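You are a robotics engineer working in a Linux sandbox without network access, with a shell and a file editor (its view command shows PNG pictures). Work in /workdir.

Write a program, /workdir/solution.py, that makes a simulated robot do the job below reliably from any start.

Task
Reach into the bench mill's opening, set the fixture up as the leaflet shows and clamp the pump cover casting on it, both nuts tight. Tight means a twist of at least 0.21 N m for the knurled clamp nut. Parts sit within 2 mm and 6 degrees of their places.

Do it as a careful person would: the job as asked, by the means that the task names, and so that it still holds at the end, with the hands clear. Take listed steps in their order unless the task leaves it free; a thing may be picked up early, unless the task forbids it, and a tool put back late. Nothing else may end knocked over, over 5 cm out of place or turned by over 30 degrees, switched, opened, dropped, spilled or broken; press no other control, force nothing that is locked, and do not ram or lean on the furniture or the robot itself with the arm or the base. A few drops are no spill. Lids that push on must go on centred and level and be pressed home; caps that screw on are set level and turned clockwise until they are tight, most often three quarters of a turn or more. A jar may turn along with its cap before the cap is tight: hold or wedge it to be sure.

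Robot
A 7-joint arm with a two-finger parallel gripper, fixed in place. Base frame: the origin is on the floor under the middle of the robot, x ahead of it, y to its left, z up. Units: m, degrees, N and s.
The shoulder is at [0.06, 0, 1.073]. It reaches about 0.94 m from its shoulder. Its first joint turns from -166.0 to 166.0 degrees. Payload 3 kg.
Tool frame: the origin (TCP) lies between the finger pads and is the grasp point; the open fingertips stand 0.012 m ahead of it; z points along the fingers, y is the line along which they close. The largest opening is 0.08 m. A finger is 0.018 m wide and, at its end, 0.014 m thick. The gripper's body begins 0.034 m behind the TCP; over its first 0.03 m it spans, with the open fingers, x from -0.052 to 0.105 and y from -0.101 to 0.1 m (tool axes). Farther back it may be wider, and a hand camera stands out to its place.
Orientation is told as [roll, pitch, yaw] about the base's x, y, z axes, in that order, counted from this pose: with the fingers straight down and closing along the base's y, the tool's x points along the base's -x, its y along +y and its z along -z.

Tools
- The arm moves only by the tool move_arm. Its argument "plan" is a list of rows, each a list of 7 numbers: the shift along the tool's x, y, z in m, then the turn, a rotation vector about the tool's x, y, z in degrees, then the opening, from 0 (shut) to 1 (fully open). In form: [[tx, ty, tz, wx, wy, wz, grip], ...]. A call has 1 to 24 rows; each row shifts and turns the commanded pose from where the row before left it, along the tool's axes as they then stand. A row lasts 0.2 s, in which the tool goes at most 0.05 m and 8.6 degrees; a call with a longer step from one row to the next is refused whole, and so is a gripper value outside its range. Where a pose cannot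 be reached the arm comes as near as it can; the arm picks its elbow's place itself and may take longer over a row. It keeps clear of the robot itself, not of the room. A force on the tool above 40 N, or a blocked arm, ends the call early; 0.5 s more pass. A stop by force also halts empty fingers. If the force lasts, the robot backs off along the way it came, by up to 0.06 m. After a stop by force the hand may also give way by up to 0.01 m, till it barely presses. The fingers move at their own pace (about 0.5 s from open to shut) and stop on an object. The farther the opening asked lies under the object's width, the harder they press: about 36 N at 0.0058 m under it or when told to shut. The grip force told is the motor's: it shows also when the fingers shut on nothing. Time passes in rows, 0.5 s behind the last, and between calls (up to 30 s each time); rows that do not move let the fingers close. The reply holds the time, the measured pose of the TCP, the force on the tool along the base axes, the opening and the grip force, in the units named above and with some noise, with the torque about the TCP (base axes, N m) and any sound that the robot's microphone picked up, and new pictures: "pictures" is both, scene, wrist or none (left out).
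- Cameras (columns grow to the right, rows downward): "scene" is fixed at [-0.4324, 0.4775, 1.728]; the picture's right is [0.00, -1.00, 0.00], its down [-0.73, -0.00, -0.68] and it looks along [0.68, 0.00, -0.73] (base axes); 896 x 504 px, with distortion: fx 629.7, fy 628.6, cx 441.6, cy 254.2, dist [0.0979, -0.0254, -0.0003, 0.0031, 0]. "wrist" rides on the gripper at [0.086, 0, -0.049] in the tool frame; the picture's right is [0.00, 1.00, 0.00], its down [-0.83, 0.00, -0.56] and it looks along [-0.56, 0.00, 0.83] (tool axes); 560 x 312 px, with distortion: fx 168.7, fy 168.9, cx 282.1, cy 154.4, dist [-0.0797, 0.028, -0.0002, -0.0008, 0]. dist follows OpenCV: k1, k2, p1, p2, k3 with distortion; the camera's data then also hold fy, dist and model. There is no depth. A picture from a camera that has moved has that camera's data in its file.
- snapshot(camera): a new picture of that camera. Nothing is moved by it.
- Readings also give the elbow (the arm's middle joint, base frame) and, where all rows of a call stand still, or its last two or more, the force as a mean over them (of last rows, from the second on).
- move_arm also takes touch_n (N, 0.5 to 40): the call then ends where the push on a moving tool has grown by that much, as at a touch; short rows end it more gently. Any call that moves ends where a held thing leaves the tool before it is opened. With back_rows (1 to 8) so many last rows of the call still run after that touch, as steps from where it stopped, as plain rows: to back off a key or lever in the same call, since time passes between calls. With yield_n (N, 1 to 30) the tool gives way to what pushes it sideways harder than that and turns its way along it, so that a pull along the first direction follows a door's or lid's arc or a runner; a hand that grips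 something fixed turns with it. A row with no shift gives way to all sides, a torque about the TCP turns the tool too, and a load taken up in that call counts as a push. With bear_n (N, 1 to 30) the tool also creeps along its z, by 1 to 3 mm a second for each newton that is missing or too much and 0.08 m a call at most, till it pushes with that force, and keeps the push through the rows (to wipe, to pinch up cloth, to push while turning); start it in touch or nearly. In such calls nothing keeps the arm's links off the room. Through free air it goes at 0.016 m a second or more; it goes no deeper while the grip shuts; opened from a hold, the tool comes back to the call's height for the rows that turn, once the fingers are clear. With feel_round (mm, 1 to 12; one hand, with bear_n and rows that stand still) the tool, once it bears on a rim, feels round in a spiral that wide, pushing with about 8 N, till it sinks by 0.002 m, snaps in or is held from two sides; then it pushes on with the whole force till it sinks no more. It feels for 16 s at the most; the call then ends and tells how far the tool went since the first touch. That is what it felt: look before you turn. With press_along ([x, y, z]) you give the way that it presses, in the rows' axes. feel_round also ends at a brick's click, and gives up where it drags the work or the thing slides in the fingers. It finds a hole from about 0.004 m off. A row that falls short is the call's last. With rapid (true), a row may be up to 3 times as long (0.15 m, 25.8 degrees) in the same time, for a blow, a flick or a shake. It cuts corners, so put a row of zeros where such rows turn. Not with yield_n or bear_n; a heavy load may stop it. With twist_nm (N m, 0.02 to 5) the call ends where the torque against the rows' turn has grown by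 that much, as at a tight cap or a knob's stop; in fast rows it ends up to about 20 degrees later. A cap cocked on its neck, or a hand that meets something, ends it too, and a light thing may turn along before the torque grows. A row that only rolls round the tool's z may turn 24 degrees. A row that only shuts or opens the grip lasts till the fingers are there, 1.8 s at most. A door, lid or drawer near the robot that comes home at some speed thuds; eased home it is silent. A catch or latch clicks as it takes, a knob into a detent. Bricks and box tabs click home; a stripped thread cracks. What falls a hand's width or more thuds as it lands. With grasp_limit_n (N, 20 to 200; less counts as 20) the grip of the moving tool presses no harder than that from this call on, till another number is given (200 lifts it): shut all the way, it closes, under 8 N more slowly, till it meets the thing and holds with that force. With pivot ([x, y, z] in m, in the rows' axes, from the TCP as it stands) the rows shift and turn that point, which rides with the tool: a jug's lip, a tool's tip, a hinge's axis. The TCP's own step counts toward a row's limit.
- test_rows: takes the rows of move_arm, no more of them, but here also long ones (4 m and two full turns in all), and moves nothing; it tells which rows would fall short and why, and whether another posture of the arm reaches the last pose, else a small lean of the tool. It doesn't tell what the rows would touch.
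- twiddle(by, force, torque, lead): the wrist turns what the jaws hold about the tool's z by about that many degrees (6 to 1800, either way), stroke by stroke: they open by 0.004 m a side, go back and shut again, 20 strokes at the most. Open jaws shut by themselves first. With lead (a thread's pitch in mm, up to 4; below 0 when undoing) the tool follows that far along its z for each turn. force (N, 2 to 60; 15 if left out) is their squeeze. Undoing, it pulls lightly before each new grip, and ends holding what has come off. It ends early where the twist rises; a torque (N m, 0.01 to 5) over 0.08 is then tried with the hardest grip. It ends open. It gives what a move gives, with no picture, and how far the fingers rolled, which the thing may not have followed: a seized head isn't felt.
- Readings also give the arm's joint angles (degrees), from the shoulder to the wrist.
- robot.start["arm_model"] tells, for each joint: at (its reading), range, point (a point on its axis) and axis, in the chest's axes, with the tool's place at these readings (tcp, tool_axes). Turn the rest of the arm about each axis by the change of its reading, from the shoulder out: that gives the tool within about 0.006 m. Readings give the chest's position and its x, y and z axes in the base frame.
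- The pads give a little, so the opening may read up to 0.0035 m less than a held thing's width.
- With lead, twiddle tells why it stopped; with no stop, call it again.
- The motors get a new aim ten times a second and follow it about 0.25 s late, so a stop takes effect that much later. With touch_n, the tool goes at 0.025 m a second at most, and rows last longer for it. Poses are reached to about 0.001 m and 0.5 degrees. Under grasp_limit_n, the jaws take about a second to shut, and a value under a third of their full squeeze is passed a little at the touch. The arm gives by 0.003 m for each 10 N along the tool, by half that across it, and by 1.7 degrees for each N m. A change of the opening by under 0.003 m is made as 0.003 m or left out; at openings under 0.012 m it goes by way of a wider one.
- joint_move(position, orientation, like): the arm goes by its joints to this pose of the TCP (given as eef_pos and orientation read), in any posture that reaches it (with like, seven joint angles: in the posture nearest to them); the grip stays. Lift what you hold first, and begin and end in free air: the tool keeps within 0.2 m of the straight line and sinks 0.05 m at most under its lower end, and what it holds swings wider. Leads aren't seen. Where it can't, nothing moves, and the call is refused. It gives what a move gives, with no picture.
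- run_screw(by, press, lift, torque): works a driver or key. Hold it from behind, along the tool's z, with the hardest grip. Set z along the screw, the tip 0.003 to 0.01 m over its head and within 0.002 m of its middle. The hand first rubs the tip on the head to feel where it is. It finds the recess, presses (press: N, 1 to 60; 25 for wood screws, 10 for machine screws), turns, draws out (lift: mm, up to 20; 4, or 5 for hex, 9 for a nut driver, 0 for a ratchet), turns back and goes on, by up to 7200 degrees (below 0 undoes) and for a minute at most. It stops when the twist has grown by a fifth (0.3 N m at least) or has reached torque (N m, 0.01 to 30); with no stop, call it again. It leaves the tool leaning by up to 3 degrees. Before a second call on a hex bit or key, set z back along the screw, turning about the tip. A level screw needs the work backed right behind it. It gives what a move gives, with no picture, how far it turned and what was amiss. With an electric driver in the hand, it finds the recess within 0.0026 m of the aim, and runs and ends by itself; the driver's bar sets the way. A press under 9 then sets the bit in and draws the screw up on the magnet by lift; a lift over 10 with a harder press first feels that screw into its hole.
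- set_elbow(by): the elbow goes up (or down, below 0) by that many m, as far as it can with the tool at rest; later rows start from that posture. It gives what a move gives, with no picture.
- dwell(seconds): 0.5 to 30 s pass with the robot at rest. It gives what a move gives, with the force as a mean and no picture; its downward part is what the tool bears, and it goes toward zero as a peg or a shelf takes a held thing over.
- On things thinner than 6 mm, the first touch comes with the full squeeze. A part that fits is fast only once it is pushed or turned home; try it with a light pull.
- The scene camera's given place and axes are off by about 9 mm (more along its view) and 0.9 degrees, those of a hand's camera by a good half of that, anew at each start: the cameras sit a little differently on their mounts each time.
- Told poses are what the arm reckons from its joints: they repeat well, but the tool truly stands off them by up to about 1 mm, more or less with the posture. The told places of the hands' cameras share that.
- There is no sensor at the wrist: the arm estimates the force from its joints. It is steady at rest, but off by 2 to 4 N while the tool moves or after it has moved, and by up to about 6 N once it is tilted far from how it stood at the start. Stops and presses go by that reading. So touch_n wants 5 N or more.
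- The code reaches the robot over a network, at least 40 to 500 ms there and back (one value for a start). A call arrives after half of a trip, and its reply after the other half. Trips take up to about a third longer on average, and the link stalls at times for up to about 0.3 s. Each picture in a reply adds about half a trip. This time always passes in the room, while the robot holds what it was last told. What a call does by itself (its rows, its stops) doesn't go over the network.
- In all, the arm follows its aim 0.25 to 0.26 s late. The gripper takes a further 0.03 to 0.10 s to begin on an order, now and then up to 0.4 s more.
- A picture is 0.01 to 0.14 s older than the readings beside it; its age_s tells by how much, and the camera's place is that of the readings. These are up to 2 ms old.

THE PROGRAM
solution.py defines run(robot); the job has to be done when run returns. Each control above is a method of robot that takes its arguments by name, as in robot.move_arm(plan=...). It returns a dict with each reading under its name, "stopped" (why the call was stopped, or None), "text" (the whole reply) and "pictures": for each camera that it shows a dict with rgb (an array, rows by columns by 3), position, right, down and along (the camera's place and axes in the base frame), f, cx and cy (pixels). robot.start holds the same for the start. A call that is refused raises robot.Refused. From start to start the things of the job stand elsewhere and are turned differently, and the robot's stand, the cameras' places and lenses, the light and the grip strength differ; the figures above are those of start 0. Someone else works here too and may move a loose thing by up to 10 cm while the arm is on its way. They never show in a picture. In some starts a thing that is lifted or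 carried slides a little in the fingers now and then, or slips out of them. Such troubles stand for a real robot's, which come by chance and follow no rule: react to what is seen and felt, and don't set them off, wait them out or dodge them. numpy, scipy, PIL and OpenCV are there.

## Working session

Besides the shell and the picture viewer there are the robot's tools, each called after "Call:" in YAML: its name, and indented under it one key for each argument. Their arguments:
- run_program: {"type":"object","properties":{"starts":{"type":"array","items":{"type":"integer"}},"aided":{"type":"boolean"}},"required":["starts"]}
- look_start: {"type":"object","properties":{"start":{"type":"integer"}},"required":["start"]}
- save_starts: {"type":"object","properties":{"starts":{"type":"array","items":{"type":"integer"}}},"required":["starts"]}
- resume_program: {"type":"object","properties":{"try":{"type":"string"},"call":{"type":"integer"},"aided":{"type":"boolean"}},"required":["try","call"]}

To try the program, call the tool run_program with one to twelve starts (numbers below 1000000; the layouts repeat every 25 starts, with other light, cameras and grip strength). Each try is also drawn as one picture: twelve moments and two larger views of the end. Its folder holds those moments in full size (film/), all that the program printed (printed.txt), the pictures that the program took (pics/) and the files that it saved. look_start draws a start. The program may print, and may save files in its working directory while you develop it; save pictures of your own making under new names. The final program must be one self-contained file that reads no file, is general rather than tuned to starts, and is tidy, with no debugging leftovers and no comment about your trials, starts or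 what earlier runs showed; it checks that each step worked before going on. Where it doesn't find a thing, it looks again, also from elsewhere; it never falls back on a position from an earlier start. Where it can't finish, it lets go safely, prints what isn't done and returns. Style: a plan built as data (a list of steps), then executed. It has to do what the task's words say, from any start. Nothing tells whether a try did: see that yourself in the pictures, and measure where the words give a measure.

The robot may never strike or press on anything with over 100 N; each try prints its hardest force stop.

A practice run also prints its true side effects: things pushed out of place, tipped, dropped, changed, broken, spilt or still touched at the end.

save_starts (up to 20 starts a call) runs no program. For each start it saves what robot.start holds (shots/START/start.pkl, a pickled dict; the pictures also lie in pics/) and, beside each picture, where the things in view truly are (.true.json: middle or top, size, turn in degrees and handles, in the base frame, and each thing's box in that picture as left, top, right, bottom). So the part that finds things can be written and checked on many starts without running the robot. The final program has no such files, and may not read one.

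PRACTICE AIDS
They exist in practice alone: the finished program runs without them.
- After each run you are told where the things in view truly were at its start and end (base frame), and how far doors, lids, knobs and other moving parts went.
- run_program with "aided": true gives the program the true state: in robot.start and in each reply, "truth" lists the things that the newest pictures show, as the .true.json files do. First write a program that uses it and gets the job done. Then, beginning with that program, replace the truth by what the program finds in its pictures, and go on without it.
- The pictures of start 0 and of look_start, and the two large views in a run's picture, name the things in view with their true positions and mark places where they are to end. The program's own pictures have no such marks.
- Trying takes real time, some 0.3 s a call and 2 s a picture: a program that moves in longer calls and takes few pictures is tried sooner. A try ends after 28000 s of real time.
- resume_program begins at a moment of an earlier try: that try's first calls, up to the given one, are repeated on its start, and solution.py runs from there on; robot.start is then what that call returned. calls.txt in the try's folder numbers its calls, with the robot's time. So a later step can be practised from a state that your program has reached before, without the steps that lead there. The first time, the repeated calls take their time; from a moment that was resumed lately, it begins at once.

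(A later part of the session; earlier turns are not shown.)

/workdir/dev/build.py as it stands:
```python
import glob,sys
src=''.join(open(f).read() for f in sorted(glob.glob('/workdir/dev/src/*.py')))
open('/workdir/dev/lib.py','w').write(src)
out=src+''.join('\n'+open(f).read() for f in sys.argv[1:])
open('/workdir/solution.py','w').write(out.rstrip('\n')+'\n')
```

```bash
cd /workdir/dev; cat src/h_hand.py src/i_stock.py
```

```text
# ---------------------------------------------------------------- moving

ROOMY = 0.012


class Hand:
    """The robot's tool, moved in the station frame along ways that are checked first."""

    def __init__(self, robot, world):
        self.robot, self.world = robot, world
        self.reply = robot.start
        self.arm = Arm(robot.start)
        self.rig = Rig(np.eye(4))
        self.rig.told_mount = inverse(self.pose) @ self.view_of(robot.start, "wrist").told
        self.aim = self.pose
        self.grip = 1.0
        self.held = None
        self.held_width = 0.0
        self.in_hand = np.eye(4)

    @property
    def pose(self):
        pose = shift(self.reply["eef_pos"])
        pose[:3, :3] = Rotation.from_euler("xyz", self.reply["orientation"], degrees=True).as_matrix()
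        return self.rig.base @ pose @ FINGERS_DOWN

    @property
    def joints(self):
        return np.array(self.reply["joint angles"], float)

    @property
    def opening(self):
        return self.reply["finger_gap"]

    @property
    def force(self):
        return self.rig.base[:3, :3] @ self.reply["force"]

    def view_of(self, reply, camera):
        view = View(reply["pictures"][camera], self.rig, camera == "wrist")
        view.opening = self.opening
        return view

    def look(self, camera="wrist"):
        return self.view_of(self.robot.snapshot(camera=camera), camera)

    def call(self, control, goal=None, **arguments):
        """Uses a control of the robot, and notes the pose (base frame) that it is left aiming at."""
        self.reply = getattr(self.robot, control)(**arguments)
        reached = goal is not None and not self.reply["stopped"]
        self.aim = inverse(self.rig.base) @ (goal if reached else self.pose)
        if self.held and self.opening < SHUT:
            part, self.held = self.held, None
            raise Lost(f"the {part.shape.name} left the fingers", part)
        return self.reply["stopped"]

    @property
    def commanded(self):
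        return self.rig.base @ self.aim

    def rows_to(self, poses):
        rows, last = [], self.commanded
        for pose in poses:
            step = inverse(last) @ pose
            rows.append([*step[:3, 3].tolist(), *np.degrees(rotvec_of(step)).tolist(), self.grip])
            last = pose
        return rows

    def line(self, goal, step=0.03, **options):
        """Goes straight to a pose; gives why it stopped early, or None."""
        while True:
            distance, angle = gap_between(self.commanded, goal)
            count = int(max(distance / step, angle / 8)) + 1
            poses = between(self.commanded, goal, count)[:24]
            stopped = self.call("move_arm", poses[-1], plan=self.rows_to(poses), **options)
            if stopped or count <= 24:
                return stopped

    def set_opening(self, opening, **options):
        self.grip = float(np.clip(opening / FULL_OPENING, 0, 1))
        return self.call("move_arm", self.commanded, plan=[[0, 0, 0, 0, 0, 0, self.grip]], **options)

    def press(self, **options):
        """Moves with the tool bearing straight down."""
        return self.call("move_arm", bear_n=10, press_along=(-self.pose[2, :3]).tolist(), **options)

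    def posture(self, poses):
        """Joint angles for poses, and their room to the joint limits."""
        self.arm.base = self.rig.base
        return self.arm.solve(poses)

    def link_room(self, joints):
        self.arm.base = self.rig.base
        return (self.world.distance(self.arm.spheres(joints)) - self.arm.radii).min(1)

    def room_along(self, postures):
        """The room of hand, links and held part at each of some postures."""
        links = self.link_room(postures)
        poses = self.arm.tools(postures)
        room = np.minimum(links, self.world.hand_room(poses, self.opening, (self.held,)))
        if self.held:
            room = np.minimum(room, self.world.part_room(self.held, poses @ self.in_hand))
        return room

    def way_is_free(self, postures, margin):
        """Whether joint moves through postures keep a margin, or what room their ends have."""
        steps = [np.linspace(a, b, int(np.abs(b - a).max() / 1.5) + 3)
                 for a, b in zip(postures, postures[1:])]
        way = np.vstack(steps)
        room = self.room_along(way)
        tools = self.arm.tools(way)
        if tools[:, 2, 3].min() < min(tools[0, 2, 3], tools[-1, 2, 3]) - 0.04:
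            return False
        if self.held and tools[:, 0, 3].min() < min(*tools[[0, -1], 0, 3], BENCH_FRONT + 0.05) - 0.005:
            return False
        needed = np.full(len(way), margin)
        for end in (0, -1):
            gone = np.linalg.norm(tools[:, :3, 3] - tools[end, :3, 3], axis=1)
            needed = np.minimum(needed, max(room[end] - 0.002, 0.0005) + 0.15 * gone)
        return bool((room >= needed)[1:].all())

    def way_out(self, pose):
        """A pose, then others that lead in straight legs to where the arm has room all round."""
        way, lengths = [pose], np.arange(0, 0.16, 0.012)
        for directions in ([Z], [Y, -Y, -X, unit(Z + Y), unit(Z - Y), unit(Z - X)], [Z]):
            poses = np.array([shift(d * length) @ way[-1] for d in directions for length in lengths])
            postures, limits = self.posture(poses)
            room = np.where(limits > 1, self.room_along(postures), -1).reshape(len(directions), -1)
            passable = np.minimum.accumulate(room, 1) > np.minimum(room[:, :1], 0.004) - 0.001
            best = np.argmax(np.where(passable, np.minimum(room, ROOMY) - 0.02 * lengths, -1))
            if best % len(lengths):
                way.append(poses[best])
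            if room.flat[best] >= ROOMY - 0.001:
                break
        return way

    @staticmethod
    def ways_between(start, goal):
        """Lists of poses by which to go from one pose to another, the plainest first."""
        def raised(pose, z, back):
            outward = np.sign(pose[1, 3]) * (MILL_SIDE < abs(pose[1, 3]) < MILL_SIDE + 0.1)
            return shift(-back, outward * back / 2, max(z - pose[2, 3], 0.02)) @ pose
        yield [goal]
        for z, back in product((0.0, 0.86, 0.92, 0.98, 1.06), (0.0, 0.07)):
            over_start, over_goal = raised(start, z, back), raised(goal, z, back)
            yield [over_goal, goal]
            yield [over_start, goal]
            yield [over_start, over_goal, goal]
            middle = (over_start[:3, 3] + over_goal[:3, 3]) / 2
            middle[0] = min(middle[0], -0.1)
            yield [over_start, hand_at(middle + 0.03 * Z), over_goal, goal]

    def travel(self, goal):
        """Goes through free air to a pose, in the elbow-up posture."""
        way_in = self.way_out(goal)[::-1]
        for pose in self.way_out(self.commanded)[1:]:
            if self.line(pose, step=0.015):
                raise Trouble("the arm was stopped on its way out")
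        self.cross_to(way_in[0])
        for pose in way_in[1:]:
            if self.line(pose, step=0.005, touch_n=10):
                raise Trouble("the arm was stopped on its way in")

    def cross_to(self, goal):
        refused = 0
        for margin, way in product((0.014, 0.006), self.ways_between(self.pose, goal)):
            postures, limits = self.posture(way)
            if refused < 6 and limits.min() > 0.5 and self.way_is_free([self.joints, *postures], margin):
                try:
                    for pose, joints in zip(way, postures):
                        self.swing(pose, joints)
                    return
                except self.robot.Refused:
                    refused += 1
        raise Trouble("no free way for the arm")

    def swing(self, pose, joints):
        local = inverse(self.rig.base) @ pose @ FINGERS_DOWN
        angles = Rotation.from_matrix(local[:3, :3]).as_euler("xyz", degrees=True)
        stopped = self.call("joint_move", pose, position=local[:3, 3].tolist(),
                            orientation=angles.tolist(), like=joints.tolist())
        if stopped:
            raise Trouble(f"the arm was stopped on its way: {stopped}")

    def viewpoints(self, target, distance, away_from=None, steepest=0.0):
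        """Tool poses from which the hand camera sees a point, the best first."""
        poses, costs = [], []
        mount = self.rig.mount
        for yaw in range(-120, 181, 20):
            for pitch in (-15, 0, 17, 34):
                for slant in (-20, 0, 12):
                    pose = hand_at((0, 0, 0), yaw, pitch)
                    sight = (pose @ mount @ turn(X, -slant))[:3, 2]
                    pose[:3, 3] = target - distance * sight - (pose @ mount)[:3, 3]
                    cost = abs(angle_between(sight, -Z) - steepest) / 25 + abs(slant) / 40
                    if away_from is not None:
                        cost += max(0, 45 - angle_between(sight, away_from)) / 8
                    poses.append(pose)
                    costs.append(cost)
        poses, costs = np.array(poses), np.array(costs)
        good = ~self.world.solids.hide(target, (poses @ mount)[:, :3, 3])
        poses, costs = poses[good], costs[good]
        if not len(poses):
            return []
        joints, limits = self.posture(poses)
        room = np.minimum(self.world.hand_room(poses, self.opening), self.link_room(joints))
        costs += np.abs(joints - self.joints).max(1) / 90 + np.maximum(0, 15 - limits) / 15
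        return [poses[k] for k in np.argsort(costs) if limits[k] > 3 and room[k] > 0.012]

    def look_at(self, target, distance, away_from=None, steepest=0.0):
        """A picture of a point from about a distance, or from farther off if need be."""
        for farther in (0.0, 0.04, 0.09, 0.16):
            for pose in self.viewpoints(np.asarray(target), distance + farther, away_from, steepest)[:3]:
                try:
                    self.travel(pose)
                    return self.look()
                except Trouble:
                    continue
        raise Trouble("no place to look from")


PLATE_VIEWS = [((-0.07, 0.0, 0.98), 0, 0), ((-0.03, 0.02, 0.94), 55, -12),
               ((-0.04, 0.0, 0.93), 0, 22), ((-0.03, -0.02, 0.94), -55, -12),
               ((-0.04, 0.0, 0.925), 0, -5)]


def spot_plate(hand):
    """Finds the plate roughly, turning the hand and looking again until it shows."""
    views = [hand.view_of(hand.robot.start, camera) for camera in ("wrist", "scene")]
    for turns in range(8):
        for view in views:
            score, plate = find_plate(view)
            if score > 5.0:
                hand.rig.base = inverse(plate) @ hand.rig.base
                return
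        place = hand.pose[:3, 3]
        toward = unit((place - hand.arm.shoulder) * (1, 1, 0))
        swing = turn(Z, (0, 30, -60, -30, 120, 30, -180, 90)[turns])
        place = hand.arm.shoulder + 0.33 * swing[:3, :3] @ toward + 0.12 * Z
        hand.line(hand_at(place, heading_of(place - hand.arm.shoulder)))
        views = [hand.look("wrist"), hand.look("scene")]
    raise GiveUp("the fixture plate was not found")


def take_bearings(hand):
    """Finds the fixture plate exactly and calibrates the hand camera on its rings."""
    spot_plate(hand)
    for attempt in range(3):
        views = []
        for place, yaw, pitch in PLATE_VIEWS:
            hand.travel(hand_at(np.add(place, 0.015 * attempt * Z), yaw + 8 * attempt, pitch))
            views.append(hand.look())
            score, plate = find_plate(views[0]) if len(views) == 1 else (0, None)
            if score > 5.0:
                hand.rig.base = inverse(plate) @ hand.rig.base
        rings, error = calibrate(hand.rig, views)
        if rings >= 20 and error < 0.3:
            return views
    raise GiveUp("the fixture plate could not be measured")


# ---------------------------------------------------------------- finding the parts

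BENCH_SPOTS = [(-0.21, -0.1), (-0.17, -0.33), (-0.06, -0.27), (0.08, -0.33), (-0.04, -0.41),
               (-0.21, 0.08), (-0.17, 0.25), (-0.05, 0.24), (0.08, 0.26), (0.03, 0.42),
               (-0.08, 0.48), (-0.19, 0.42)]
MILL_SPOTS = [(-0.1, 0.13), (0.04, 0.14), (-0.1, 0.0), (0.08, 0.0), (0.04, -0.14), (-0.1, -0.13)]
PLAIN_SCORE, CLOSE_SCORE = 0.5, 0.34


def examine(hand, shape, point, others, earlier=()):
    """The best match for a shape near a point, from two close looks."""
    first = hand.look_at(point, 0.13, steepest=15)
    second = hand.look_at(point, 0.13, away_from=point - first.eye, steepest=30)
    return match(hand.world, shape, point, [first, second], others, earlier)


def missing(world, shape):
    return KIT[shape] - sum(part.shape is shape for part in world.parts)


def add_if_clear(world, part):
    """Notes a part, if one like it is missing and its place is not taken."""
    taken = any(other.distance(part.points()).min() < -0.003 or other.distance(part.middle) < 0
                for other in world.parts + [m for m in world.mirages if m.shape is part.shape])
    if missing(world, part.shape) and not taken:
        world.parts.append(part)


def find_kind(hand, shape, chart, views):
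    """Notes the parts of one shape: plain ones from the survey, doubtful ones after a closer look."""
    def worth_a_look(point):
        return missing(world, shape) and all(part.distance(point) > 0.003 for part in world.parts)

    world, doubtful, examined = hand.world, [], []
    for rank, point in enumerate(chart.spots(shape)[:4 * missing(world, shape) + 4]):
        if worth_a_look(point):
            part = match(world, shape, point, best_views(world, views, point), world.parts)
            if part.score > PLAIN_SCORE and shape is not PIN:
                add_if_clear(world, part)
            else:
                doubtful.append((rank / 50 - part.score, part.middle if part.score > 0.3 else point))
    for _, point in sorted(doubtful, key=lambda spot: spot[0])[:2 * missing(world, shape) + 3]:
        if worth_a_look(point):
            with suppress(Trouble):
                examined.append(examine(hand, shape, point, world.parts))
                if examined[-1].score > PLAIN_SCORE - 0.05:
                    add_if_clear(world, examined[-1])
    for part in sorted(examined, key=lambda part: -part.score):
        if part.score > CLOSE_SCORE:
            add_if_clear(world, part)


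def take_stock(hand):
    """Finds the boards and the parts that are missing, looking again from elsewhere if need be."""
    world = hand.world
    for attempt in range(3):
        spots = [(*xy, BOARD_Z) for xy in BENCH_SPOTS] + [(*xy, 0.81) for xy in MILL_SPOTS] * (attempt > 0)
        aside = apply(turn(Z, 130 * world.surveys), X) * 0.03 * (world.surveys > 0)
        world.surveys += 1
        views = []
        for spot in spots:
            with suppress(Trouble):
                views.append(hand.look_at(spot + aside, 0.21, steepest=8 + 10 * attempt))
        if hand.rig.bench_colour is None:
            hand.rig.bench_colour = bench_colour(views)
        if attempt == 0 or len(world.boards) < 2:
            find_boards(world, views)
        chart = Chart(world, views, inside_mill=attempt > 0)
        for shape in KIT:
            if missing(world, shape):
                find_kind(hand, shape, chart, views)
        if not any(missing(world, shape) for shape in KIT):
            return
```

```bash
cd /workdir/dev; cat src/j_grasp.py
```

```text
# ---------------------------------------------------------------- choosing how to hold a part

PAD_MIDDLE, PAD_HALF = np.array([0, 0, 0.0025]), np.array([0.009, 1, 0.0095])
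APPROACH = 0.045


@dataclass(eq=False)
class Grasp:
    """The tool's pose in a part's frame, and the part's width between the fingers.

    In a rough grasp the part may turn as the fingers close: it serves only to move the part.
    """
    tool: np.ndarray
    width: float
    cost: float
    rough: bool = False


def pinches(bottom, top, pitch):
    """Tool poses at a pitch whose pads touch enough of a stretch of a part's axis, with costs."""
    line = np.linspace((0, 0, bottom), (0, 0, top), 40)
    asides = (0.0, 0.004, -0.004, 0.008, -0.008) if abs(pitch) > 12 else (0.0,)
    for aside, z in product(asides, np.arange(bottom - 0.0075, top + 0.01, 0.002)):
        tool = hand_at((aside, 0, z), 0, pitch)
        local = apply(inverse(tool), line)
        touching = local[box_distance(local, PAD_MIDDLE, PAD_HALF) < 0]
        length = len(touching) / len(line) * (top - bottom)
        if length > min(0.006, 0.8 * (top - bottom)) and touching[:, 2].mean() > 0.002:
            short = max(0, 1 - length / min(0.011, 0.9 * (top - bottom)))
            yield tool, abs(pitch) / 12 + 100 * abs(touching[:, 0].mean()) + 3 * short


@lru_cache(maxsize=None)
def grasps_of(shape):
    """The ways to pinch a shape, the best first; for a round one, only those from one side."""
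    grasps = []
    along = (0.0, 0.014, -0.014, 0.026, -0.026) if shape is CLAMP else (0.0,)
    yaws = (0,) if shape.spins else (0, 180) if shape is CLAMP else range(0, 360, 15)
    pitches = range(-150, 151, 5) if shape.spins else range(-60, 61, 10)
    for (rank, (bottom, top, width)), pitch in product(enumerate(shape.grips), pitches):
        for (tool, cost), x, yaw in product(pinches(bottom, top, pitch), along, yaws):
            pose = shift(x, 0, 0) @ turn(Z, yaw) @ tool
            if hand_distance(apply(inverse(pose), shape.points), width + 0.005, 0.003) > 0.002:
                grasps.append(Grasp(pose, width, cost + 1.5 * rank + 50 * abs(x)))
    return sorted(grasps, key=lambda grasp: grasp.cost)


def pinched_span(local, half_width=0.009, depth=FINGERTIP - 0.001):
    """How far a part's points (tool frame) that the pads sweep reach toward each finger."""
    y = local[(np.abs(local[:, 0]) < half_width) & (local[:, 2] < depth), 1]
    return np.array([y.max(), -y.min()]) if len(y) else np.zeros(2)


def rough_grasp(world, part, tool, points):
    """The grasp that comes of centring a tool on a part, as low as it may go; None if it would slip."""
    for _ in range(3):
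        sides = pinched_span(apply(inverse(tool), points))
        tool = tool @ shift(0, (sides[0] - sides[1]) / 2, 0)
        g = sides.sum() / 2
        tips = apply(tool, box_corners((-0.009, 0.009), (g, g + 0.0185, -g, -g - 0.0185), [FINGERTIP]))
        spare = (tips[:, 2] - world.floor_under(tips)).min() - 0.0006
        tool = shift(0, 0, -min(spare, apply(tool, PAD_MIDDLE)[2] - part.middle[2])) @ tool
    local = apply(inverse(tool), points)
    sides = pinched_span(local)
    slope = (pinched_span(local, depth=FINGERTIP + 0.003) - sides).max() / 0.004
    skew = (pinched_span(local, half_width=0.013) - sides).max() / 0.004
    if slope > 0.6 or skew > 1.2 or not 0.008 < sides.sum() < FULL_OPENING - 0.01 or np.ptp(sides) > 0.002:
        return None
    shallow = (sides - pinched_span(local, depth=FINGERTIP - 0.005)).max() / 0.004
    return Grasp(inverse(part.pose) @ tool, sides.sum(), 3 * slope + 3 * skew + min(shallow, 2), True)


def rough_grasps(world, part):
    """The ways to close the fingers on a part as it lies, the best first."""
    shape, grasps = part.shape, []
    points = apply(part.pose, shape.skin)
    alongs = (0.0, 0.014, -0.014, 0.026, -0.026) if shape is CLAMP else (0.0,)
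    for along, yaw, pitch, roll in product(alongs, range(0, 360, 10), (0, 17, -17, 34, -34), (0, 11, -11, 22, -22)):
        tool = hand_at(apply(part.pose, shape.middle + along * X), yaw, pitch) @ turn(X, roll)
        grasp = rough_grasp(world, part, tool @ shift(0, 0, -0.007), points)
        if grasp:
            grasp.cost += 60 * abs(along) + abs(pitch) / 25 + abs(roll) / 20
            grasps.append(grasp)
    return sorted(grasps, key=lambda grasp: grasp.cost)


def spins_of(shape, pose, step=15):
    """The poses that look the same as a part's pose; the first has its y axis level."""
    if not shape.spins:
        return [pose]
    level = pose @ turn(Z, heading_of(pose[2, :2]) if lean_of(pose) > 0.5 else 0)
    return [level @ turn(Z, angle) for angle in range(0, 360, step)]


def backed_off(poses, distance):
    """Tool poses drawn back as nearly upward as fingers can go that straddle a part."""
    poses = np.array(poses)
    closing = poses[..., :3, 1]
    poses[..., :3, 3] += distance * unit(Z - closing * closing[..., 2:])
    return poses


def stand_costs(hand, poses, opening, without):
    """How awkward each tool pose and the way out of it are; infinite where they can't be had."""
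    world, costs = hand.world, np.full(len(poses), np.inf)
    free = np.flatnonzero((poses[:, 2, 2] < -0.35) & (np.abs(poses[:, 2, 1]) < 0.5))
    below = world.hand_room(poses[free], opening, without, 0.003)
    free, below = free[below > 0.0003], below[below > 0.0003]
    if not len(free):
        return costs
    poses = poses[free]
    beside = np.min([world.hand_room(backed_off(poses, gone), opening, without, 0.008)
                     for gone in (0.004, 0.02, APPROACH)], axis=0)
    joints, limits = hand.posture(np.vstack([poses, backed_off(poses, APPROACH)]))
    limits, links = (values.reshape(2, -1).min(0) for values in (limits, hand.link_room(joints)))
    cost = ((0.004 / np.maximum(beside, 1e-4)) ** 2 + 0.0004 / below
            + np.maximum(0, 20 - limits) / 10 + poses[:, 2, 2] + 1)
    costs[free] = np.where((beside > 0.001) & (limits > 2) & (links > 0.003), cost, np.inf)
    return costs


@dataclass
class Carry:
    """A grasp, the part's pose for taking it so, and its pose where it is left."""
    grasp: Grasp
    start: np.ndarray
    end: np.ndarray
    cost: float


class Planner:
    """Looks for ways to carry one part, as though some others were not there."""

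    def __init__(self, hand, part, without=(), grasps=None):
        self.hand, self.part, self.without = hand, part, (part, *without)
        self.grasps = grasps_of(part.shape) if grasps is None else grasps
        self.starts = np.array(spins_of(part.shape, part.pose) if grasps is None else [part.pose])
        self.known = {}

    def taking(self, grasp):
        if grasp not in self.known:
            self.known[grasp] = stand_costs(self.hand, self.starts @ grasp.tool,
                                            grasp.width + 0.007, self.without)
        return self.known[grasp]

    def carry_to(self, ends, extra=0.0, worst=20.0):
        """The least awkward carry to one of some poses, each with an extra cost, or None."""
        best, ends = None, np.array(ends)
        for grasp in self.grasps:
            if grasp.cost + 0.8 > worst or not len(ends):
                break
            taking = self.taking(grasp)
            if grasp.cost + taking.min() + 0.4 > worst:
                continue
            leaving = extra + stand_costs(self.hand, ends @ grasp.tool, grasp.width + 0.005, (self.part,))
            cost = grasp.cost + taking.min() + leaving.min()
            if cost < worst:
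                best, worst = Carry(grasp, self.starts[taking.argmin()], ends[leaving.argmin()], cost), cost
        return best


def free_spots(world, part):
    """Level places with room all round, some on the bench and some on the boards, with costs."""
    grid = level_grid(np.arange(-0.19, 0.08, 0.01), np.arange(-0.39, 0.49, 0.01), 0.0).reshape(-1, 3)
    grid = grid[np.abs(grid[:, 1]) > MILL_SIDE + 0.055]
    grid[:, 2] = world.floor_under(grid)
    flat = np.ptp(world.floor_under(grid[:, None] + circle(part.shape.reach + 0.006)), axis=1) == 0
    for board in world.boards:
        for hole in apply(board.pose, board.shape.holes[:, :3]):
            flat &= np.linalg.norm(grid - hole, axis=1) > 0.022
    things = np.vstack([other.points() for other in world.parts if other is not part] + world.pegs + [-X])
    room = cKDTree(things[:, :2]).query(grid[:, :2])[0] - part.shape.reach
    costs = 0.02 / np.maximum(room, 1e-4) + 2 * np.linalg.norm(grid - part.middle, axis=1)
    spots = []
    for k in np.argsort(costs):
        alike = [spot for spot, _ in spots if spot[2] == grid[k, 2]]
        apart = all(np.linalg.norm(grid[k] - spot) > 0.06 for spot in alike)
        if flat[k] and room[k] > 0.008 and len(alike) < 4 and apart:
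            spots.append((grid[k], costs[k]))
    return spots


def resting_places(hand, part, tilts):
    """Poses in which a part could be put down at some tilts and taken again, and their costs."""
    shape, poses, costs = part.shape, [], []
    for (spot, cost), yaw in product(free_spots(hand.world, part), range(0, 360, 30)):
        lying = 45 < tilts[0] < 135
        again = [hand_at(spot + 0.018 * Z, yaw + side, pitch) for side, pitch in
                 (((0, 50), (180, -33)) if lying else product(range(0, 360, 180 if shape is CLAMP else 90), [0]))]
        cost += stand_costs(hand, np.array(again), shape.grips[0, 2] + 0.007, (part,)).min()
        for tilt in tilts if np.isfinite(cost) else ():
            pose = set_on(shape, posed(shape, spot, yaw, tilt), spot[2])
            sides = [pose, pose @ turn(Z, 180)] if tilt else [pose]
            poses += sides
            costs += [cost + abs(tilt - tilts[0]) / 4] * len(sides)
    return np.reshape(poses, (-1, 4, 4)), np.array(costs)


def tilts_for(part):
    """Tilts at which to put a part down, from those that help most to the one that it has."""
    lean, choices = lean_of(part.pose), []
    if lean < 115:
        choices.append((0, 5) if part.shape.spins else (0,))
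    if part.shape.spins and lean > 60:
        choices.append((90, 96) if lean > 115 else (90,))
    if part.shape is NUT and 25 < lean < 60:
        choices.append((46,))
    return choices + [(180,)] * (lean > 135)


def open_places(hand, part):
    """Poses in which a part could be left as it lies, or levelled a little, to be taken from any side."""
    shape, poses, costs = part.shape, [], []
    lean = lean_of(part.pose)
    rights = [0] + [by for by in (10, 20, 30, 40) if by < lean + 5 and (lean < 60 or shape is CLAMP)]
    attitude = shift(-part.middle) @ part.pose
    for spot, cost in free_spots(hand.world, part):
        again = np.array([hand_at(spot + 0.018 * Z, yaw) for yaw in range(0, 360, 30)])
        again = stand_costs(hand, again, shape.grips[0, 2] + 0.007, (part,)).reshape(2, -1).min(0)
        for yaw, by in product(range(0, 360, 45), rights):
            pose = shift(spot) @ turn(Z, yaw) @ turn(np.cross(part.pose[:3, 2], Z), by) @ attitude
            poses.append(set_on(shape, pose, spot[2]))
            costs.append(cost + np.minimum(again, 8).mean() + (rights[-1] - by) / (10 if lean < 60 else 1))
    return np.reshape(poses, (-1, 4, 4)), np.array(costs)


def plan_moving(hand, part):
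    """A rough carry that leaves a part in the open."""
    planner = Planner(hand, part, grasps=rough_grasps(hand.world, part))
    return planner.carry_to(*open_places(hand, part), worst=30.0)


def plan_dragging(hand, part):
    """A way to draw a flat clamp away from what hems it in, with the shut fingertips on its top."""
    if part.shape is not CLAMP or lean_of(part.pose) > 3:
        return None
    world, presses, ends, costs = hand.world, [], [], []
    for along, yaw, pitch in product((0.0, 0.022, -0.022), range(0, 360, 15), (0, 17, -17, 34, -34)):
        tip = (along, 0, CLAMP.height + 0.009 * abs(np.sin(np.radians(pitch))))
        presses.append(Grasp(hand_at(tip, yaw, pitch) @ shift(0, 0, -FINGERTIP), 0.0, abs(pitch) / 17))
    for pull in np.vstack([circle(length, 0, 16) for length in (0.025, 0.05, 0.075)]):
        way = np.array(between(part.pose, shift(pull) @ part.pose, 8))
        under = np.vstack([apply(pose, part.shape.middle) for pose in way])
        level = np.ptp(world.floor_under(under[:, None] + circle(0.012, 0, 8))) == 0
        if level and under[-1, 0] > min(BENCH_FRONT + 0.03, part.middle[0]) - 0.001 and (
                world.part_room(part, shift(0, 0, 0.004) @ way[1:]) > 0.001).all():
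            ends.append(way[-1])
            costs.append(60 * (0.1 - min(0.1, world.distance(under[-1] + 0.05 * Z + circle(0.04)).min())))
    presses.sort(key=lambda press: press.cost)
    return Planner(hand, part, grasps=presses).carry_to(ends, np.array(costs))


def plan_tidying(planner, aside=False):
    """A carry that leaves a part in the open, as nearly upright as can be unless it only goes aside."""
    for tilts in tilts_for(planner.part)[::-1 if aside else 1]:
        carry = planner.carry_to(*resting_places(planner.hand, planner.part, tilts), worst=30.0)
        if carry:
            return carry
    return None
```

```bash
cd /workdir/dev; cat src/k_work.py src/l_job.py; cat x_run.py x_log.py
```

```text
# ---------------------------------------------------------------- handling one part

SEEN_SCORE = 0.25
SLIDING = np.array([1e-7, 1e-7, 0.01, 1e-6, 0.2, 1e-6])
STILL = [[0.0] * 7] * 2


def others_than(world, part):
    return [other for other in world.parts if other is not part]


def look_again(hand, part):
    """Measures a loose part from close by."""
    found = examine(hand, part.shape, part.middle, others_than(hand.world, part), [part])
    if found.score < CLOSE_SCORE - 0.04:
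        raise Lost(f"the {part.shape.name} is no longer where it was", part)
    part.pose, part.score, part.level = found.pose, found.score, found.level


def widest_opening(hand, pose, width, without):
    """The opening for passing round a part that leaves the most room on both sides of the fingers."""
    spares = np.arange(0.005, 0.0181, 0.001)
    rooms = [min(spare / 2, *hand.world.hand_room(backed_off([pose] * 2, np.c_[[0.004, 0.02]]),
                                                  width + spare, without)) for spare in spares]
    return width + spares[np.argmax(np.round(rooms, 4))]


def last_look(hand, part, pose):
    """A part's pose as checked from where the hand stands, if it shows from there."""
    matcher = Matcher(hand.world, part.shape, [hand.look()], others_than(hand.world, part))
    if matcher.share(pose) < 0.55:
        return pose
    seen = matcher.refine(pose, LEVEL, [0.003, 0.0])
    note("last", matcher.share(pose), matcher.score(seen), gap_between(seen, pose)[0] * 1e3)
    if matcher.score(seen) < SEEN_SCORE or gap_between(seen, pose)[0] > 0.004:
        raise Trouble(f"the {part.shape.name} does not lie as it did")
    return between(pose, seen, 2)[0]


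def reach_for(hand, part, carry):
    """Brings the fingers into a grasp's pose; gives the part's pose."""
    tool = carry.grasp.tool
    hand.travel(backed_off(carry.start @ tool, APPROACH))
    pose = last_look(hand, part, carry.start)
    hand.line(backed_off(pose @ tool, 0.025), touch_n=8)
    hand.line(pose @ tool, step=0.003, touch_n=7)
    if gap_between(hand.pose, pose @ tool)[0] > 0.003:
        raise Trouble(f"the hand met something on its way to the {part.shape.name}")
    return pose


def take(hand, part, carry):
    """Picks a part up."""
    grasp = carry.grasp
    hand.set_opening(widest_opening(hand, carry.start @ grasp.tool, grasp.width, (part,)))
    in_hand = inverse(inverse(reach_for(hand, part, carry)) @ hand.pose)
    hand.set_opening(0.0)
    if hand.opening < SHUT and part.score < PLAIN_SCORE and not grasp.rough:
        hand.world.mirages.append(part)
        raise Lost(f"there was no {part.shape.name} between the fingers", part)
    if hand.opening < SHUT or not (grasp.rough or -0.004 < hand.opening - grasp.width < 0.002):
        raise Trouble(f"the fingers did not close on the {part.shape.name} as they should")
    centring = inverse(grasp.tool)[1, 3] - in_hand[1, 3]
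    hand.held, hand.held_width, hand.in_hand = part, hand.opening + 0.001, shift(0, centring, 0) @ in_hand
    hand.line(shift(0, 0, 0.03) @ hand.commanded, step=0.01)


def drag(hand, part, carry):
    """Draws a part over the bench with the fingertips pressed on it."""
    hand.set_opening(0.0)
    reach_for(hand, part, carry)
    hand.press(plan=STILL * 4)
    pulled = shift(carry.end[:3, 3] - carry.start[:3, 3]) @ hand.commanded
    hand.press(plan=hand.rows_to(between(hand.commanded, pulled, 24)))
    part.pose = carry.end
    hand.line(backed_off(hand.commanded, APPROACH), step=0.01)
    hand.set_opening(0.04)


def check_hold(hand):
    """Looks whether the held part has slid or turned between the fingers, and notes how it lies."""
    part, view = hand.held, hand.look()
    if abs(hand.opening + 0.001 - hand.held_width) > 0.003:
        raise Trouble(f"the {part.shape.name} has shifted in the fingers")
    matcher = Matcher(hand.world, part.shape, [view])
    believed, closing = view.tool @ hand.in_hand, view.tool[:3, 1]
    down = unit(closing * closing[2] - Z)
    axes = np.c_[np.cross(closing, down), closing, down]
    pivot = apply(inverse(hand.in_hand), (0, 0, 0.007))
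    trials = [shift(slide * down) @ believed @ shift(pivot) @ turn(hand.in_hand[1, :3], tilt) @ shift(-pivot)
              for slide, tilt in product((0.0, 0.004), (0, -12, 12))]
    pose = max((matcher.refine(pose, SLIDING, [0.003, 0.0, 0.0], axes, pivot) for pose in trials),
               key=matcher.score)
    slide, angle = (apply(pose, pivot) - apply(believed, pivot)) @ down, gap_between(believed, pose)[1]
    note("hold", part.shape.name, matcher.score(believed), matcher.score(pose), slide * 1e3,
         np.degrees(rotvec_of(inverse(view.tool) @ pose @ inverse(hand.in_hand)))[1])
    if (slide > 0.003 or angle > 6) and matcher.score(pose) > max(0.4, matcher.score(believed) + 0.2):
        hand.in_hand = inverse(view.tool) @ pose


def bring_over(hand, end, height):
    """Carries the held part to a height over the pose in which it is to be left."""
    over = shift(0, 0, height) @ end
    hand.travel(over @ inverse(hand.in_hand))
    check_hold(hand)
    hand.line(over @ inverse(hand.in_hand), touch_n=8)


def height_over(hand, end):
    return (hand.pose @ hand.in_hand)[2, 3] - end[2, 3]


def lower(hand, end, beyond):
    """Lowers the held part gently until it touches, or is a little beyond a pose."""
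    hand.line(shift(0, 0, -beyond) @ end @ inverse(hand.in_hand), step=0.002, touch_n=6)


def let_go(hand):
    """Opens the fingers where they are and draws them back."""
    part, hand.held = hand.held, None
    part.pose = hand.pose @ hand.in_hand
    hand.set_opening(min(widest_opening(hand, hand.pose, hand.opening + 0.001, (part,)), hand.opening + 0.013))
    hand.line(backed_off(hand.commanded, APPROACH), step=0.01)


def put_down(hand, end):
    hand.travel(shift(0, 0, 0.02) @ end @ inverse(hand.in_hand))
    lower(hand, end, 0.004)
    let_go(hand)


def work_home(hand, end, lead_in):
    """Lowers the held part into its place, feeling round for the fit; gives whether it is home."""
    entered = min(lead_in - 0.004, 0.006)
    for spiral in (3, 6):
        bring_over(hand, end, lead_in + 0.012)
        lower(hand, end, 0.001)
        for _ in range(3):
            before = height_over(hand, end)
            if before < 0.0015:
                return True
            if before < entered:
                hand.press(plan=STILL * 3)
            else:
                hand.press(plan=STILL, feel_round=spiral)
            if height_over(hand, end) > before - 0.001:
                break
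        if height_over(hand, end) < entered:
            return True
        hand.line(shift(0, 0, lead_in + 0.012 - height_over(hand, end)) @ hand.commanded, step=0.004)
    return False


def shows_at(hand, part, pose, views):
    matcher = Matcher(hand.world, part.shape, views, others_than(hand.world, part))
    found = matcher.refine(pose, LEVEL, [0.002, 0.0])
    distance, angle = gap_between(pose, found)
    note("seat", part.shape.name, matcher.score(found), distance * 1e3, angle)
    return matcher.score(found) > SEEN_SCORE and distance < 0.003 and (part.shape.spins or angle < 4)


def confirm(hand, part, pose):
    """Notes a part as fitted if the pictures show it in a pose, from here or from elsewhere."""
    middle, view = apply(pose, part.shape.middle), hand.look()
    for attempt in range(3):
        if shows_at(hand, part, pose, [view]):
            part.pose, part.fitted = pose, True
            return
        if attempt < 2:
            view = hand.look_at(middle, 0.12, away_from=middle - view.eye, steepest=40)
    part.fitted = False
    raise Trouble(f"the {part.shape.name} does not sit in its place")


# ---------------------------------------------------------------- the steps

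NUT_TORQUE, THREAD_PITCH, THREAD_LENGTH = 0.4, 1.25, 0.008
ATTEMPTS = 10


def loose_parts(hand, shape):
    """The parts of a shape that are still to be fitted, those with the most room first."""
    def room(part):
        on_fixture = part.middle[2] > PLATE_Z
        return hand.world.part_room(part, shift(0, 0, 0.02) @ part.pose)[0] - lean_of(part.pose) / 5000 + on_fixture
    return sorted((p for p in hand.world.parts if p.shape is shape and not p.fitted), key=room)[::-1]


def move_aside(hand, part, aside):
    """Moves a part into the open by the surest means that will do; gives whether one did."""
    carry = plan_tidying(Planner(hand, part), aside) or plan_moving(hand, part)
    dragging = (not carry or carry.cost > 8) and plan_dragging(hand, part)
    note("tidy", carry and carry.grasp.rough, carry and carry.cost, carry and lean_of(carry.end), bool(dragging))
    if dragging:
        drag(hand, part, dragging)
    elif carry:
        take(hand, part, carry)
        put_down(hand, carry.end)
    return bool(dragging or carry)


def clear_way(hand, part):
    """Moves aside a loose part that is in the way of another; gives whether there was one."""
    near = [p for p in others_than(hand.world, part) if not p.fitted and p.distance(part.middle) < 0.11]
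    near.sort(key=lambda p: (not plan_tidying(Planner(hand, part, [p]), aside=True), p.distance(part.middle)))
    for other in near:
        look_again(hand, other)
        if move_aside(hand, other, aside=True):
            return True
    return False


def fetch(hand, step):
    """Takes a part so that it can go straight to its place, tidying first where that is needed."""
    for _ in range(6):
        parts = loose_parts(hand, step.shape)
        if not parts:
            raise Lost(f"no loose {step.shape.name} has been found")
        for part in parts:
            look_again(hand, part)
            carry = Planner(hand, part).carry_to(spins_of(step.shape, step.seat))
            note("plan", part.shape.name, part.middle * 1e3, lean_of(part.pose), part.score, carry and carry.cost)
            if carry:
                take(hand, part, carry)
                return part, carry.end
        if not (any(move_aside(hand, part, aside=False) for part in parts)
                or any(clear_way(hand, part) for part in parts)):
            raise Lost(f"no way was found to take the {step.shape.name}", parts[0])
    raise Trouble(f"the {step.shape.name} could not be set upright")


def fit(hand, step):
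    """Puts a part into its place on the fixture."""
    part, end = fetch(hand, step)
    if not work_home(hand, end, step.lead_in):
        raise Trouble(f"the {step.shape.name} would not go home")
    let_go(hand)
    confirm(hand, part, step.seat)


def tighten(hand, step):
    """Runs a nut down its stud until the twist says that it is tight."""
    nut = min((p for p in hand.world.parts if p.shape is NUT and p.fitted),
              key=lambda p: gap_between(p.pose, step.seat)[0])
    hold = hand_at(step.seat[:3, 3] + (nut.pose[2, 3] - step.seat[2, 3] + 0.0175) * Z)
    hand.set_opening(NUT.grips[0, 2] + 0.012)
    hand.travel(backed_off(hold, 0.03))
    if hand.line(hold, step=0.003, touch_n=8):
        raise Trouble("the hand met something on its way to the nut")
    for _ in range(6):
        stopped = hand.call("twiddle", by=1800, force=15, torque=NUT_TORQUE, lead=THREAD_PITCH)
        if stopped:
            break
    hand.line(backed_off(hand.commanded, APPROACH), step=0.01)
    if "torque asked for" not in (stopped or ""):
        raise Trouble(f"the nut did not come tight: {stopped}")
    confirm(hand, nut, step.seat)


@dataclass
class Step:
    """An action on a part, its pose afterward, and how far above that it meets the fixture."""
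    name: str
    action: callable
    shape: Shape
    seat: np.ndarray
    lead_in: float = 0.0


def seat(xy, height, heading=0.0):
    return shift(*xy, PLATE_Z + height) @ turn(Z, heading)


SIDES = ("left", "right")
PLAN = [
    *[Step(f"{where} rest pad", fit, PAD, seat(xy, -0.010), 0.010)
      for where, xy in zip((*SIDES, "front"), PAD_HOLES)],
    *[Step(f"{side} locating pin", fit, PIN, seat(xy, -0.010), 0.010) for side, xy in zip(SIDES, PIN_HOLES)],
    *[Step(f"{side} heel post", fit, POST, seat(xy, -0.010), 0.010) for side, xy in zip(SIDES, POST_HOLES)],
    Step("casting", fit, CASTING, seat((-0.0075, 0), 0.014), 0.017),
    *[Step(f"{side} strap clamp", fit, CLAMP, seat((0, y), 0.022, heading), 0.033)
      for side, y, heading in zip(SIDES, (0.087, -0.087), (-90, 90))],
    *[Step(f"{side} washer", fit, WASHER, seat(xy, 0.034), 0.021) for side, xy in zip(SIDES, STUDS)],
    *[Step(f"{side} nut on its stud", fit, NUT, seat(xy, 0.039 + THREAD_LENGTH), 0.008)
      for side, xy in zip(SIDES, STUDS)],
    *[Step(f"{side} nut tight", tighten, NUT, seat(xy, 0.039)) for side, xy in zip(SIDES, STUDS)],
]


def put_aside(hand):
    """Puts the held part down in the open, or failing that right under the hand."""
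    part = hand.held
    hand.line(shift(0, 0, 0.02) @ hand.commanded, step=0.004, touch_n=15)
    part.pose = hand.pose @ hand.in_hand
    ends, costs = open_places(hand, part)
    costs += stand_costs(hand, ends @ inverse(hand.in_hand), hand.held_width + 0.005, (part,))
    for k in np.argsort(costs)[:min(4, np.isfinite(costs).sum())]:
        try:
            return put_down(hand, ends[k])
        except Lost:
            raise
        except Trouble:
            continue
    hand.line(shift(0, 0, BENCH_Z - hand.pose[2, 3]) @ hand.commanded, step=0.003, touch_n=6)
    let_go(hand)


def make_safe(hand):
    """Leaves the hand empty, open and in free air."""
    if hand.held:
        put_aside(hand)
    else:
        hand.set_opening(hand.opening + 0.008 * (hand.grip == 0))
        hand.line(backed_off(hand.commanded, 0.03), step=0.005, touch_n=15)


def recover(hand, trouble, afresh):
    """Frees the hand and finds what has been lost, or afresh all parts that lie about."""
    world = hand.world
    make_safe(hand)
    if afresh:
        world.parts = [part for part in world.parts if part.fitted or part.middle[2] > PLATE_Z]
    if isinstance(trouble, Lost):
        world.parts = others_than(world, trouble.part)
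    if afresh or isinstance(trouble, Lost):
        take_stock(hand)


def carry_out(hand, step):
    """Does a step, mending what goes wrong on the way."""
    trouble = None
    for attempt in range(ATTEMPTS):
        try:
            if trouble:
                recover(hand, trouble, afresh=attempt % 4 == 0)
            step.action(hand, step)
            return
        except Trouble as error:
            trouble = error
            print(f"{step.name}: {error}")
    raise GiveUp(str(trouble))


def run(robot):
    hand, to_do = Hand(robot, World()), list(PLAN)
    try:
        take_bearings(hand)
        take_stock(hand)
        while to_do:
            carry_out(hand, to_do[0])
            to_do.pop(0)
        print("The fixture is set up and the casting is clamped.")
    except (GiveUp, Trouble) as reason:
        print(f"Stopped: {reason}. Not done: {', '.join(step.name for step in to_do)}.")
    try:
        make_safe(hand)
        hand.travel(hand_at((-0.2, 0.0, 1.0)))
    except (GiveUp, Trouble) as reason:
        print(f"The arm stays where it is: {reason}.")
_S=[]
def note(*a):
    f=lambda x: np.round(np.float64(x),2).tolist() if isinstance(x,(float,np.floating,np.ndarray)) else x
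    _S[0].say(*map(f,a))
_run,_Hand,_out,_stock=run,Hand,carry_out,take_stock
def Hand(r,w):
    h=_Hand(r,w); r.hand=h; return h
def carry_out(h,step):
    note('STEP',step.name,'cpu',_t.process_time()-_S[0].t0); _S[0].states[_S[0].n]=state(h.world); _out(h,step)
def take_stock(h,*a,**k):
    _stock(h,*a,**k); note('stock',' '.join(f'{p.shape.name.split()[-1]}{(p.middle[:2]*1e3).round().astype(int).tolist()}/{lean_of(p.pose):.0f}/{p.score:.2f}' for p in h.world.parts if not p.fitted))
    _S[0].states[_S[0].n]=state(h.world)
    m=[s.name for s in KIT if missing(h.world,s)]
    if m: print('stock: missing',m)
_print=print
def print(*a): note('PRINT',*a); _print(_S[0].n,*[str(x)[:150] for x in a])
def run(robot):
    S=Spy(robot); _S.append(S); S.states={}
    try: _run(S)
    finally: S.dump(holds=S.__dict__.get("holds"),states=S.states,**state(S.hand.world))
_hold=check_hold
def check_hold(h):
    S=_S[0]; b=h.in_hand; s=h.held.shape; _hold(h); v=View(S.pics[-1][1],h.rig); ts=[t for t in S.pics[-1][2] or [] if t['name']==s.name]
    S.__dict__.setdefault('holds',{})[S.n]=(s.name,b,h.in_hand)
    if ts:
        c=[apply(inverse(v.tool),apply(h.rig.base,t['centre']))-apply(b,s.middle) for t in ts]; k=np.argmin(np.linalg.norm(c,axis=1))
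        note('truehold',c[k]*1e3,'tilt',ts[k]['tilt'],'believed',lean_of(v.tool@b),'UPDATED' if h.in_hand is not b else '')
ATTEMPTS=5
import pickle,time as _t
class Spy:
    """dev: logs calls, keeps the truth and the pictures"""
    def __init__(s,robot):
        s.r=robot; s.f=open('calls.log','w'); s.n=0; s.truth={}; s.last_truth=[]; s.hand=None; s.pics=[]; s.start=robot.start; s.Refused=robot.Refused; s.t0=_t.process_time(); s.time=0
    def say(s,*a):
        s.f.write(f'   # '+' '.join(str(x) for x in a)+'\n'); s.f.flush()
    def __getattr__(s,k):
        fn=getattr(s.r,k)
        def call(**kw):
            s.n+=1
            try: r=fn(**kw)
            except s.r.Refused as e:
                s.f.write(f'{s.n} {k} REFUSED {str(e)[:200]}\n'); raise
            if r.get('truth'): s.last_truth=r['truth']
            if k=='snapshot':
                s.pics.append((s.n,r['pictures'][kw['camera']],r.get('truth'),s.hand.opening if s.hand else 0.08)); s.f.write(f'{s.n} snap\n')
            else:
                b=s.hand.rig.base if s.hand else np.eye(4); s.time=r['time']
                a={x:(len(y) if x=='plan' else y) for x,y in kw.items() if x not in('position','orientation','like')}
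                R=b[:3,:3]@Rotation.from_euler('xyz',r['orientation'],degrees=True).as_matrix(); e=Rotation.from_matrix(R).as_euler('xyz',degrees=True)
                s.f.write(f"{s.n} {k} {a} t={r['time']:.0f} p={(apply(b,r['eef_pos'])*1e3).round(1).tolist()} o={e.round(1).tolist()} F={(b[:3,:3]@r['force']).round(1).tolist()} M={(b[:3,:3]@r['moment']).round(2).tolist()} gap={r['finger_gap']*1e3:.1f} {'STOP '+str(r['stopped']) if r['stopped'] else ''}\n")
                if k in('twiddle',) or 'feel_round' in kw or 'bear_n' in kw or 'sound' in r and r['sound']: s.f.write('      '+' | '.join(l for l in r['text'].split('\n') if not l.startswith(('time','eef','orient','force','moment','finger','gripper','joint','elbow','chest')))[:600]+'\n')
            s.f.flush()
            return r
        return call
    def dump(s,**more):
        h=s.hand
        pickle.dump(dict(pics=s.pics,rig=(h.rig.told_mount,h.rig.base,h.rig.camera_error,h.rig.bench_colour),start=s.start,**more),open('log.pkl','wb'))
def mm(v): return (np.asarray(v)*1e3).round(1).tolist()
def resumed(robot,name):
    import glob
    D=pickle.load(open(glob.glob(f'/workdir/runs/{name}*')[0]+'/log.pkl','rb'))
    S=Spy(robot); S.start=D['start']; W=World(); h=Hand(S,W); S.hand=h
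    h.rig=Rig(*D['rig']); h.reply=robot.start; h.aim=inverse(h.rig.base)@h.pose; h.grip=h.opening/0.08
    SH={s.name:s for s in KIT}
    for name,pose,fitted,level in D.get('parts',[]): W.parts.append(Part(SH[name],pose,1,level,fitted))
    for left,pose in D.get('boards',[]): W.boards.append(Part(LEFT_BOARD if left else RIGHT_BOARD,pose))
    W.rebuild()
    return S,W,h
def state(W): return dict(parts=[(p.shape.name,p.pose,p.fitted,p.level) for p in W.parts],boards=[(b.shape is LEFT_BOARD,b.pose) for b in W.boards])
```

```bash
cd /workdir/dev; python build.py x_log.py x_run.py; grep -n "ATTEMPTS" ../solution.py; nproc; free -g | head -2; cat src/g_shapes.py
```

```text
1800:ATTEMPTS = 10
1954:    for attempt in range(ATTEMPTS):
2052:ATTEMPTS=5
2
               total        used        free      shared  buff/cache   available
Mem:               3           0           3           0           0           3
# ---------------------------------------------------------------- the parts' shapes

def drum(*profile):
    """A convex solid of revolution through rings given as (radius, height) in mm."""
    return np.vstack([circle(radius / 1000, z / 1000, 32) for radius, z in profile])


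def slab(outline, thickness):
    """A convex prism on an outline given in mm."""
    return np.array([(x, y, z) for x, y in outline for z in (0, thickness)]) / 1000


def rib(heading):
    """One of the casting's ribs, which run down from its boss to its flange."""
    corners = [(r, y, z) for r, z in ((20, 8), (20, 23), (43, 9), (43, 8)) for y in (-1.5, 1.5)]
    return apply(turn(Z, heading), np.array(corners) / 1000)


def lump_edges(corners, step):
    """Rows (middle, span, one face's normal, the other's) for short pieces of a solid's edges."""
    hull, rows = ConvexHull(corners), []
    for face, others in enumerate(hull.neighbors):
        for k, other in enumerate(others):
            normals = hull.equations[[face, other], :3]
            if other > face and normals[0] @ normals[1] < 0.9999:
                a, b = corners[np.delete(hull.simplices[face], k)]
                count = int(np.linalg.norm(b - a) / step) + 1
                rows += [(a + (b - a) * (n + 0.5) / count, (b - a) / count, *normals)
                         for n in range(count)]
    return np.array(rows)


def hole_edges(x, y, z, radius):
    """Rows like those of lump_edges for the mouth of a hole in a level face."""
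    rim = circle(radius, z, 20, (x, y))
    normal = np.tile(Z if z else -Z, (20, 1))
    return np.stack([rim, (np.roll(rim, 1, 0) - np.roll(rim, -1, 0)) / 2, normal, normal], 1)


class Shape:
    """A part as convex lumps, of which the first `painted` ones show its colour.

    Grips are the stretches (bottom, top, width) that the fingers may take; holes are
    (x, y, z, radius); both are given in mm.
    """

    def __init__(self, name, colour, lumps, grips=(), holes=(), painted=2, spins=True):
        self.name, self.colour, self.lumps, self.spins = name, colour, lumps, spins
        self.grips = np.array(grips) / 1000
        self.holes = np.reshape(holes, (-1, 4)) / 1000
        self.corners = np.vstack(lumps)
        self.height = self.corners[:, 2].max()
        self.middle = np.array([0, 0, self.height / 2])
        self.reach = np.linalg.norm(self.corners - self.middle, axis=1).max()
        self.solids = Solids(hull_planes(lump) for lump in lumps)
        self.painted = Solids(self.solids.each[:painted]) if painted else None
        pieces = [lump_edges(lump, max(0.002, self.reach / 20)) for lump in lumps]
        self.edges = np.vstack(pieces + [hole_edges(*hole) for hole in self.holes])
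        order = np.arange(len(self.edges))
        self.edge_painted = order < sum(map(len, pieces[:painted]))
        self.edge_sharp = ((self.edges[:, 2] * self.edges[:, 3]).sum(1) < 0.7) | (
            order >= sum(map(len, pieces)))
        cells = np.round(self.edges[:, 0] / 0.004)
        self.points = self.edges[np.unique(cells, axis=0, return_index=True)[1], 0]

    @cached_property
    def skin(self):
        """Points all over the surface: those of a fine grid that lie near it, moved onto it."""
        axes = [np.arange(low, high + 0.001, 0.001) for low, high in zip(self.corners.min(0), self.corners.max(0))]
        grid, points = np.stack(np.meshgrid(*axes), -1).reshape(-1, 3), [self.edges[:, 0]]
        for planes in self.solids.each:
            near = grid[np.abs(Solids([planes]).distance(grid)) < 0.0005]
            heights = near @ planes[:, :3].T + planes[:, 3]
            points.append(near - heights.max(1)[:, None] * planes[heights.argmax(1), :3])
        return np.vstack(points)


SPIGOT = drum((5, 0), (5, 10))
PAD = Shape("brass rest pad", "brass", [SPIGOT, drum((8, 10), (8, 24))], grips=[(10, 24, 16)])
PIN = Shape("locating pin", "steel",
            [SPIGOT, drum((7, 10), (7, 22)), drum((4.6, 22), (4.6, 37), (3, 41))],
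            grips=[(10, 22, 14), (22, 37, 9.3)], painted=0)
POST = Shape("heel post", "red",
             [drum((9, 10), (9, 32)), SPIGOT, drum((3.5, 32), (3.5, 39), (2.5, 41))],
             grips=[(10, 32, 18)], painted=1)
NUT = Shape("knurled clamp nut", "brass", [drum((8.2, 0), (8.2, 7)), drum((15, 7), (15, 19))],
            grips=[(7, 19, 30)], holes=[(0, 0, 0, 4.2), (0, 0, 19, 4.2)])
WASHER = Shape("thick washer", "steel", [drum((11.5, 0), (11.5, 5))],
               grips=[(0, 5, 23)], holes=[(0, 0, 5, 4.5)], painted=0)
CLAMP = Shape("strap clamp", "black",
              [slab([(-41, -12), (30.4, -12), (41, -8.2), (41, 8.2), (30.4, 12), (-41, 12)], 12)],
              grips=[(0, 12, 24)], holes=[(-29, 0, 0, 4), (-29, 0, 12, 4)], spins=False)
CASTING = Shape("pump cover casting", "grey",
                [slab([(-16.3, -64), (-42.5, -44.2), (-50.6, 0), (-42.7, 44), (-20.8, 62.1),
                       (19.4, 64), (35.1, 50.4), (46.2, 12.7), (39.5, -39.1), (20.8, -64.2)], 8),
                 drum((21, 8), (21, 30)), rib(30), rib(-30), rib(180)],
                grips=[(15, 30, 42)], spins=False,
                holes=[(-28.5, 36, 8, 5.1), (-28.5, -36, 8, 5.1), (0, 0, 30, 12.8)])
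LEFT_BOARD = Shape("parts board", "white", [slab(SQUARE * (125, 75), 15)], spins=False,
                   holes=[(x, y, 15, 5.3) for x, y in [(-25, 28), (-25, -28), (30, 28), (30, -28),
                                                       (85, 0), (85, 48), (85, -48)]])
RIGHT_BOARD = Shape("parts board", "white", [slab(SQUARE * (75, 75), 15)], spins=False)
KIT = {CASTING: 1, CLAMP: 2, NUT: 2, POST: 2, PAD: 3, WASHER: 2, PIN: 2}


@dataclass(eq=False)
class Part:
    shape: Shape
    pose: np.ndarray
    score: float = 0.0
    level: bool = False
    fitted: bool = False

    @property
    def middle(self):
        return apply(self.pose, self.shape.middle)

    def points(self):
        return apply(self.pose, self.shape.points)

    def distance(self, points):
        return self.shape.solids.distance(apply(inverse(self.pose), points))

    def planes(self):
        return [moved_planes(planes, self.pose) for planes in self.shape.solids.each]
```

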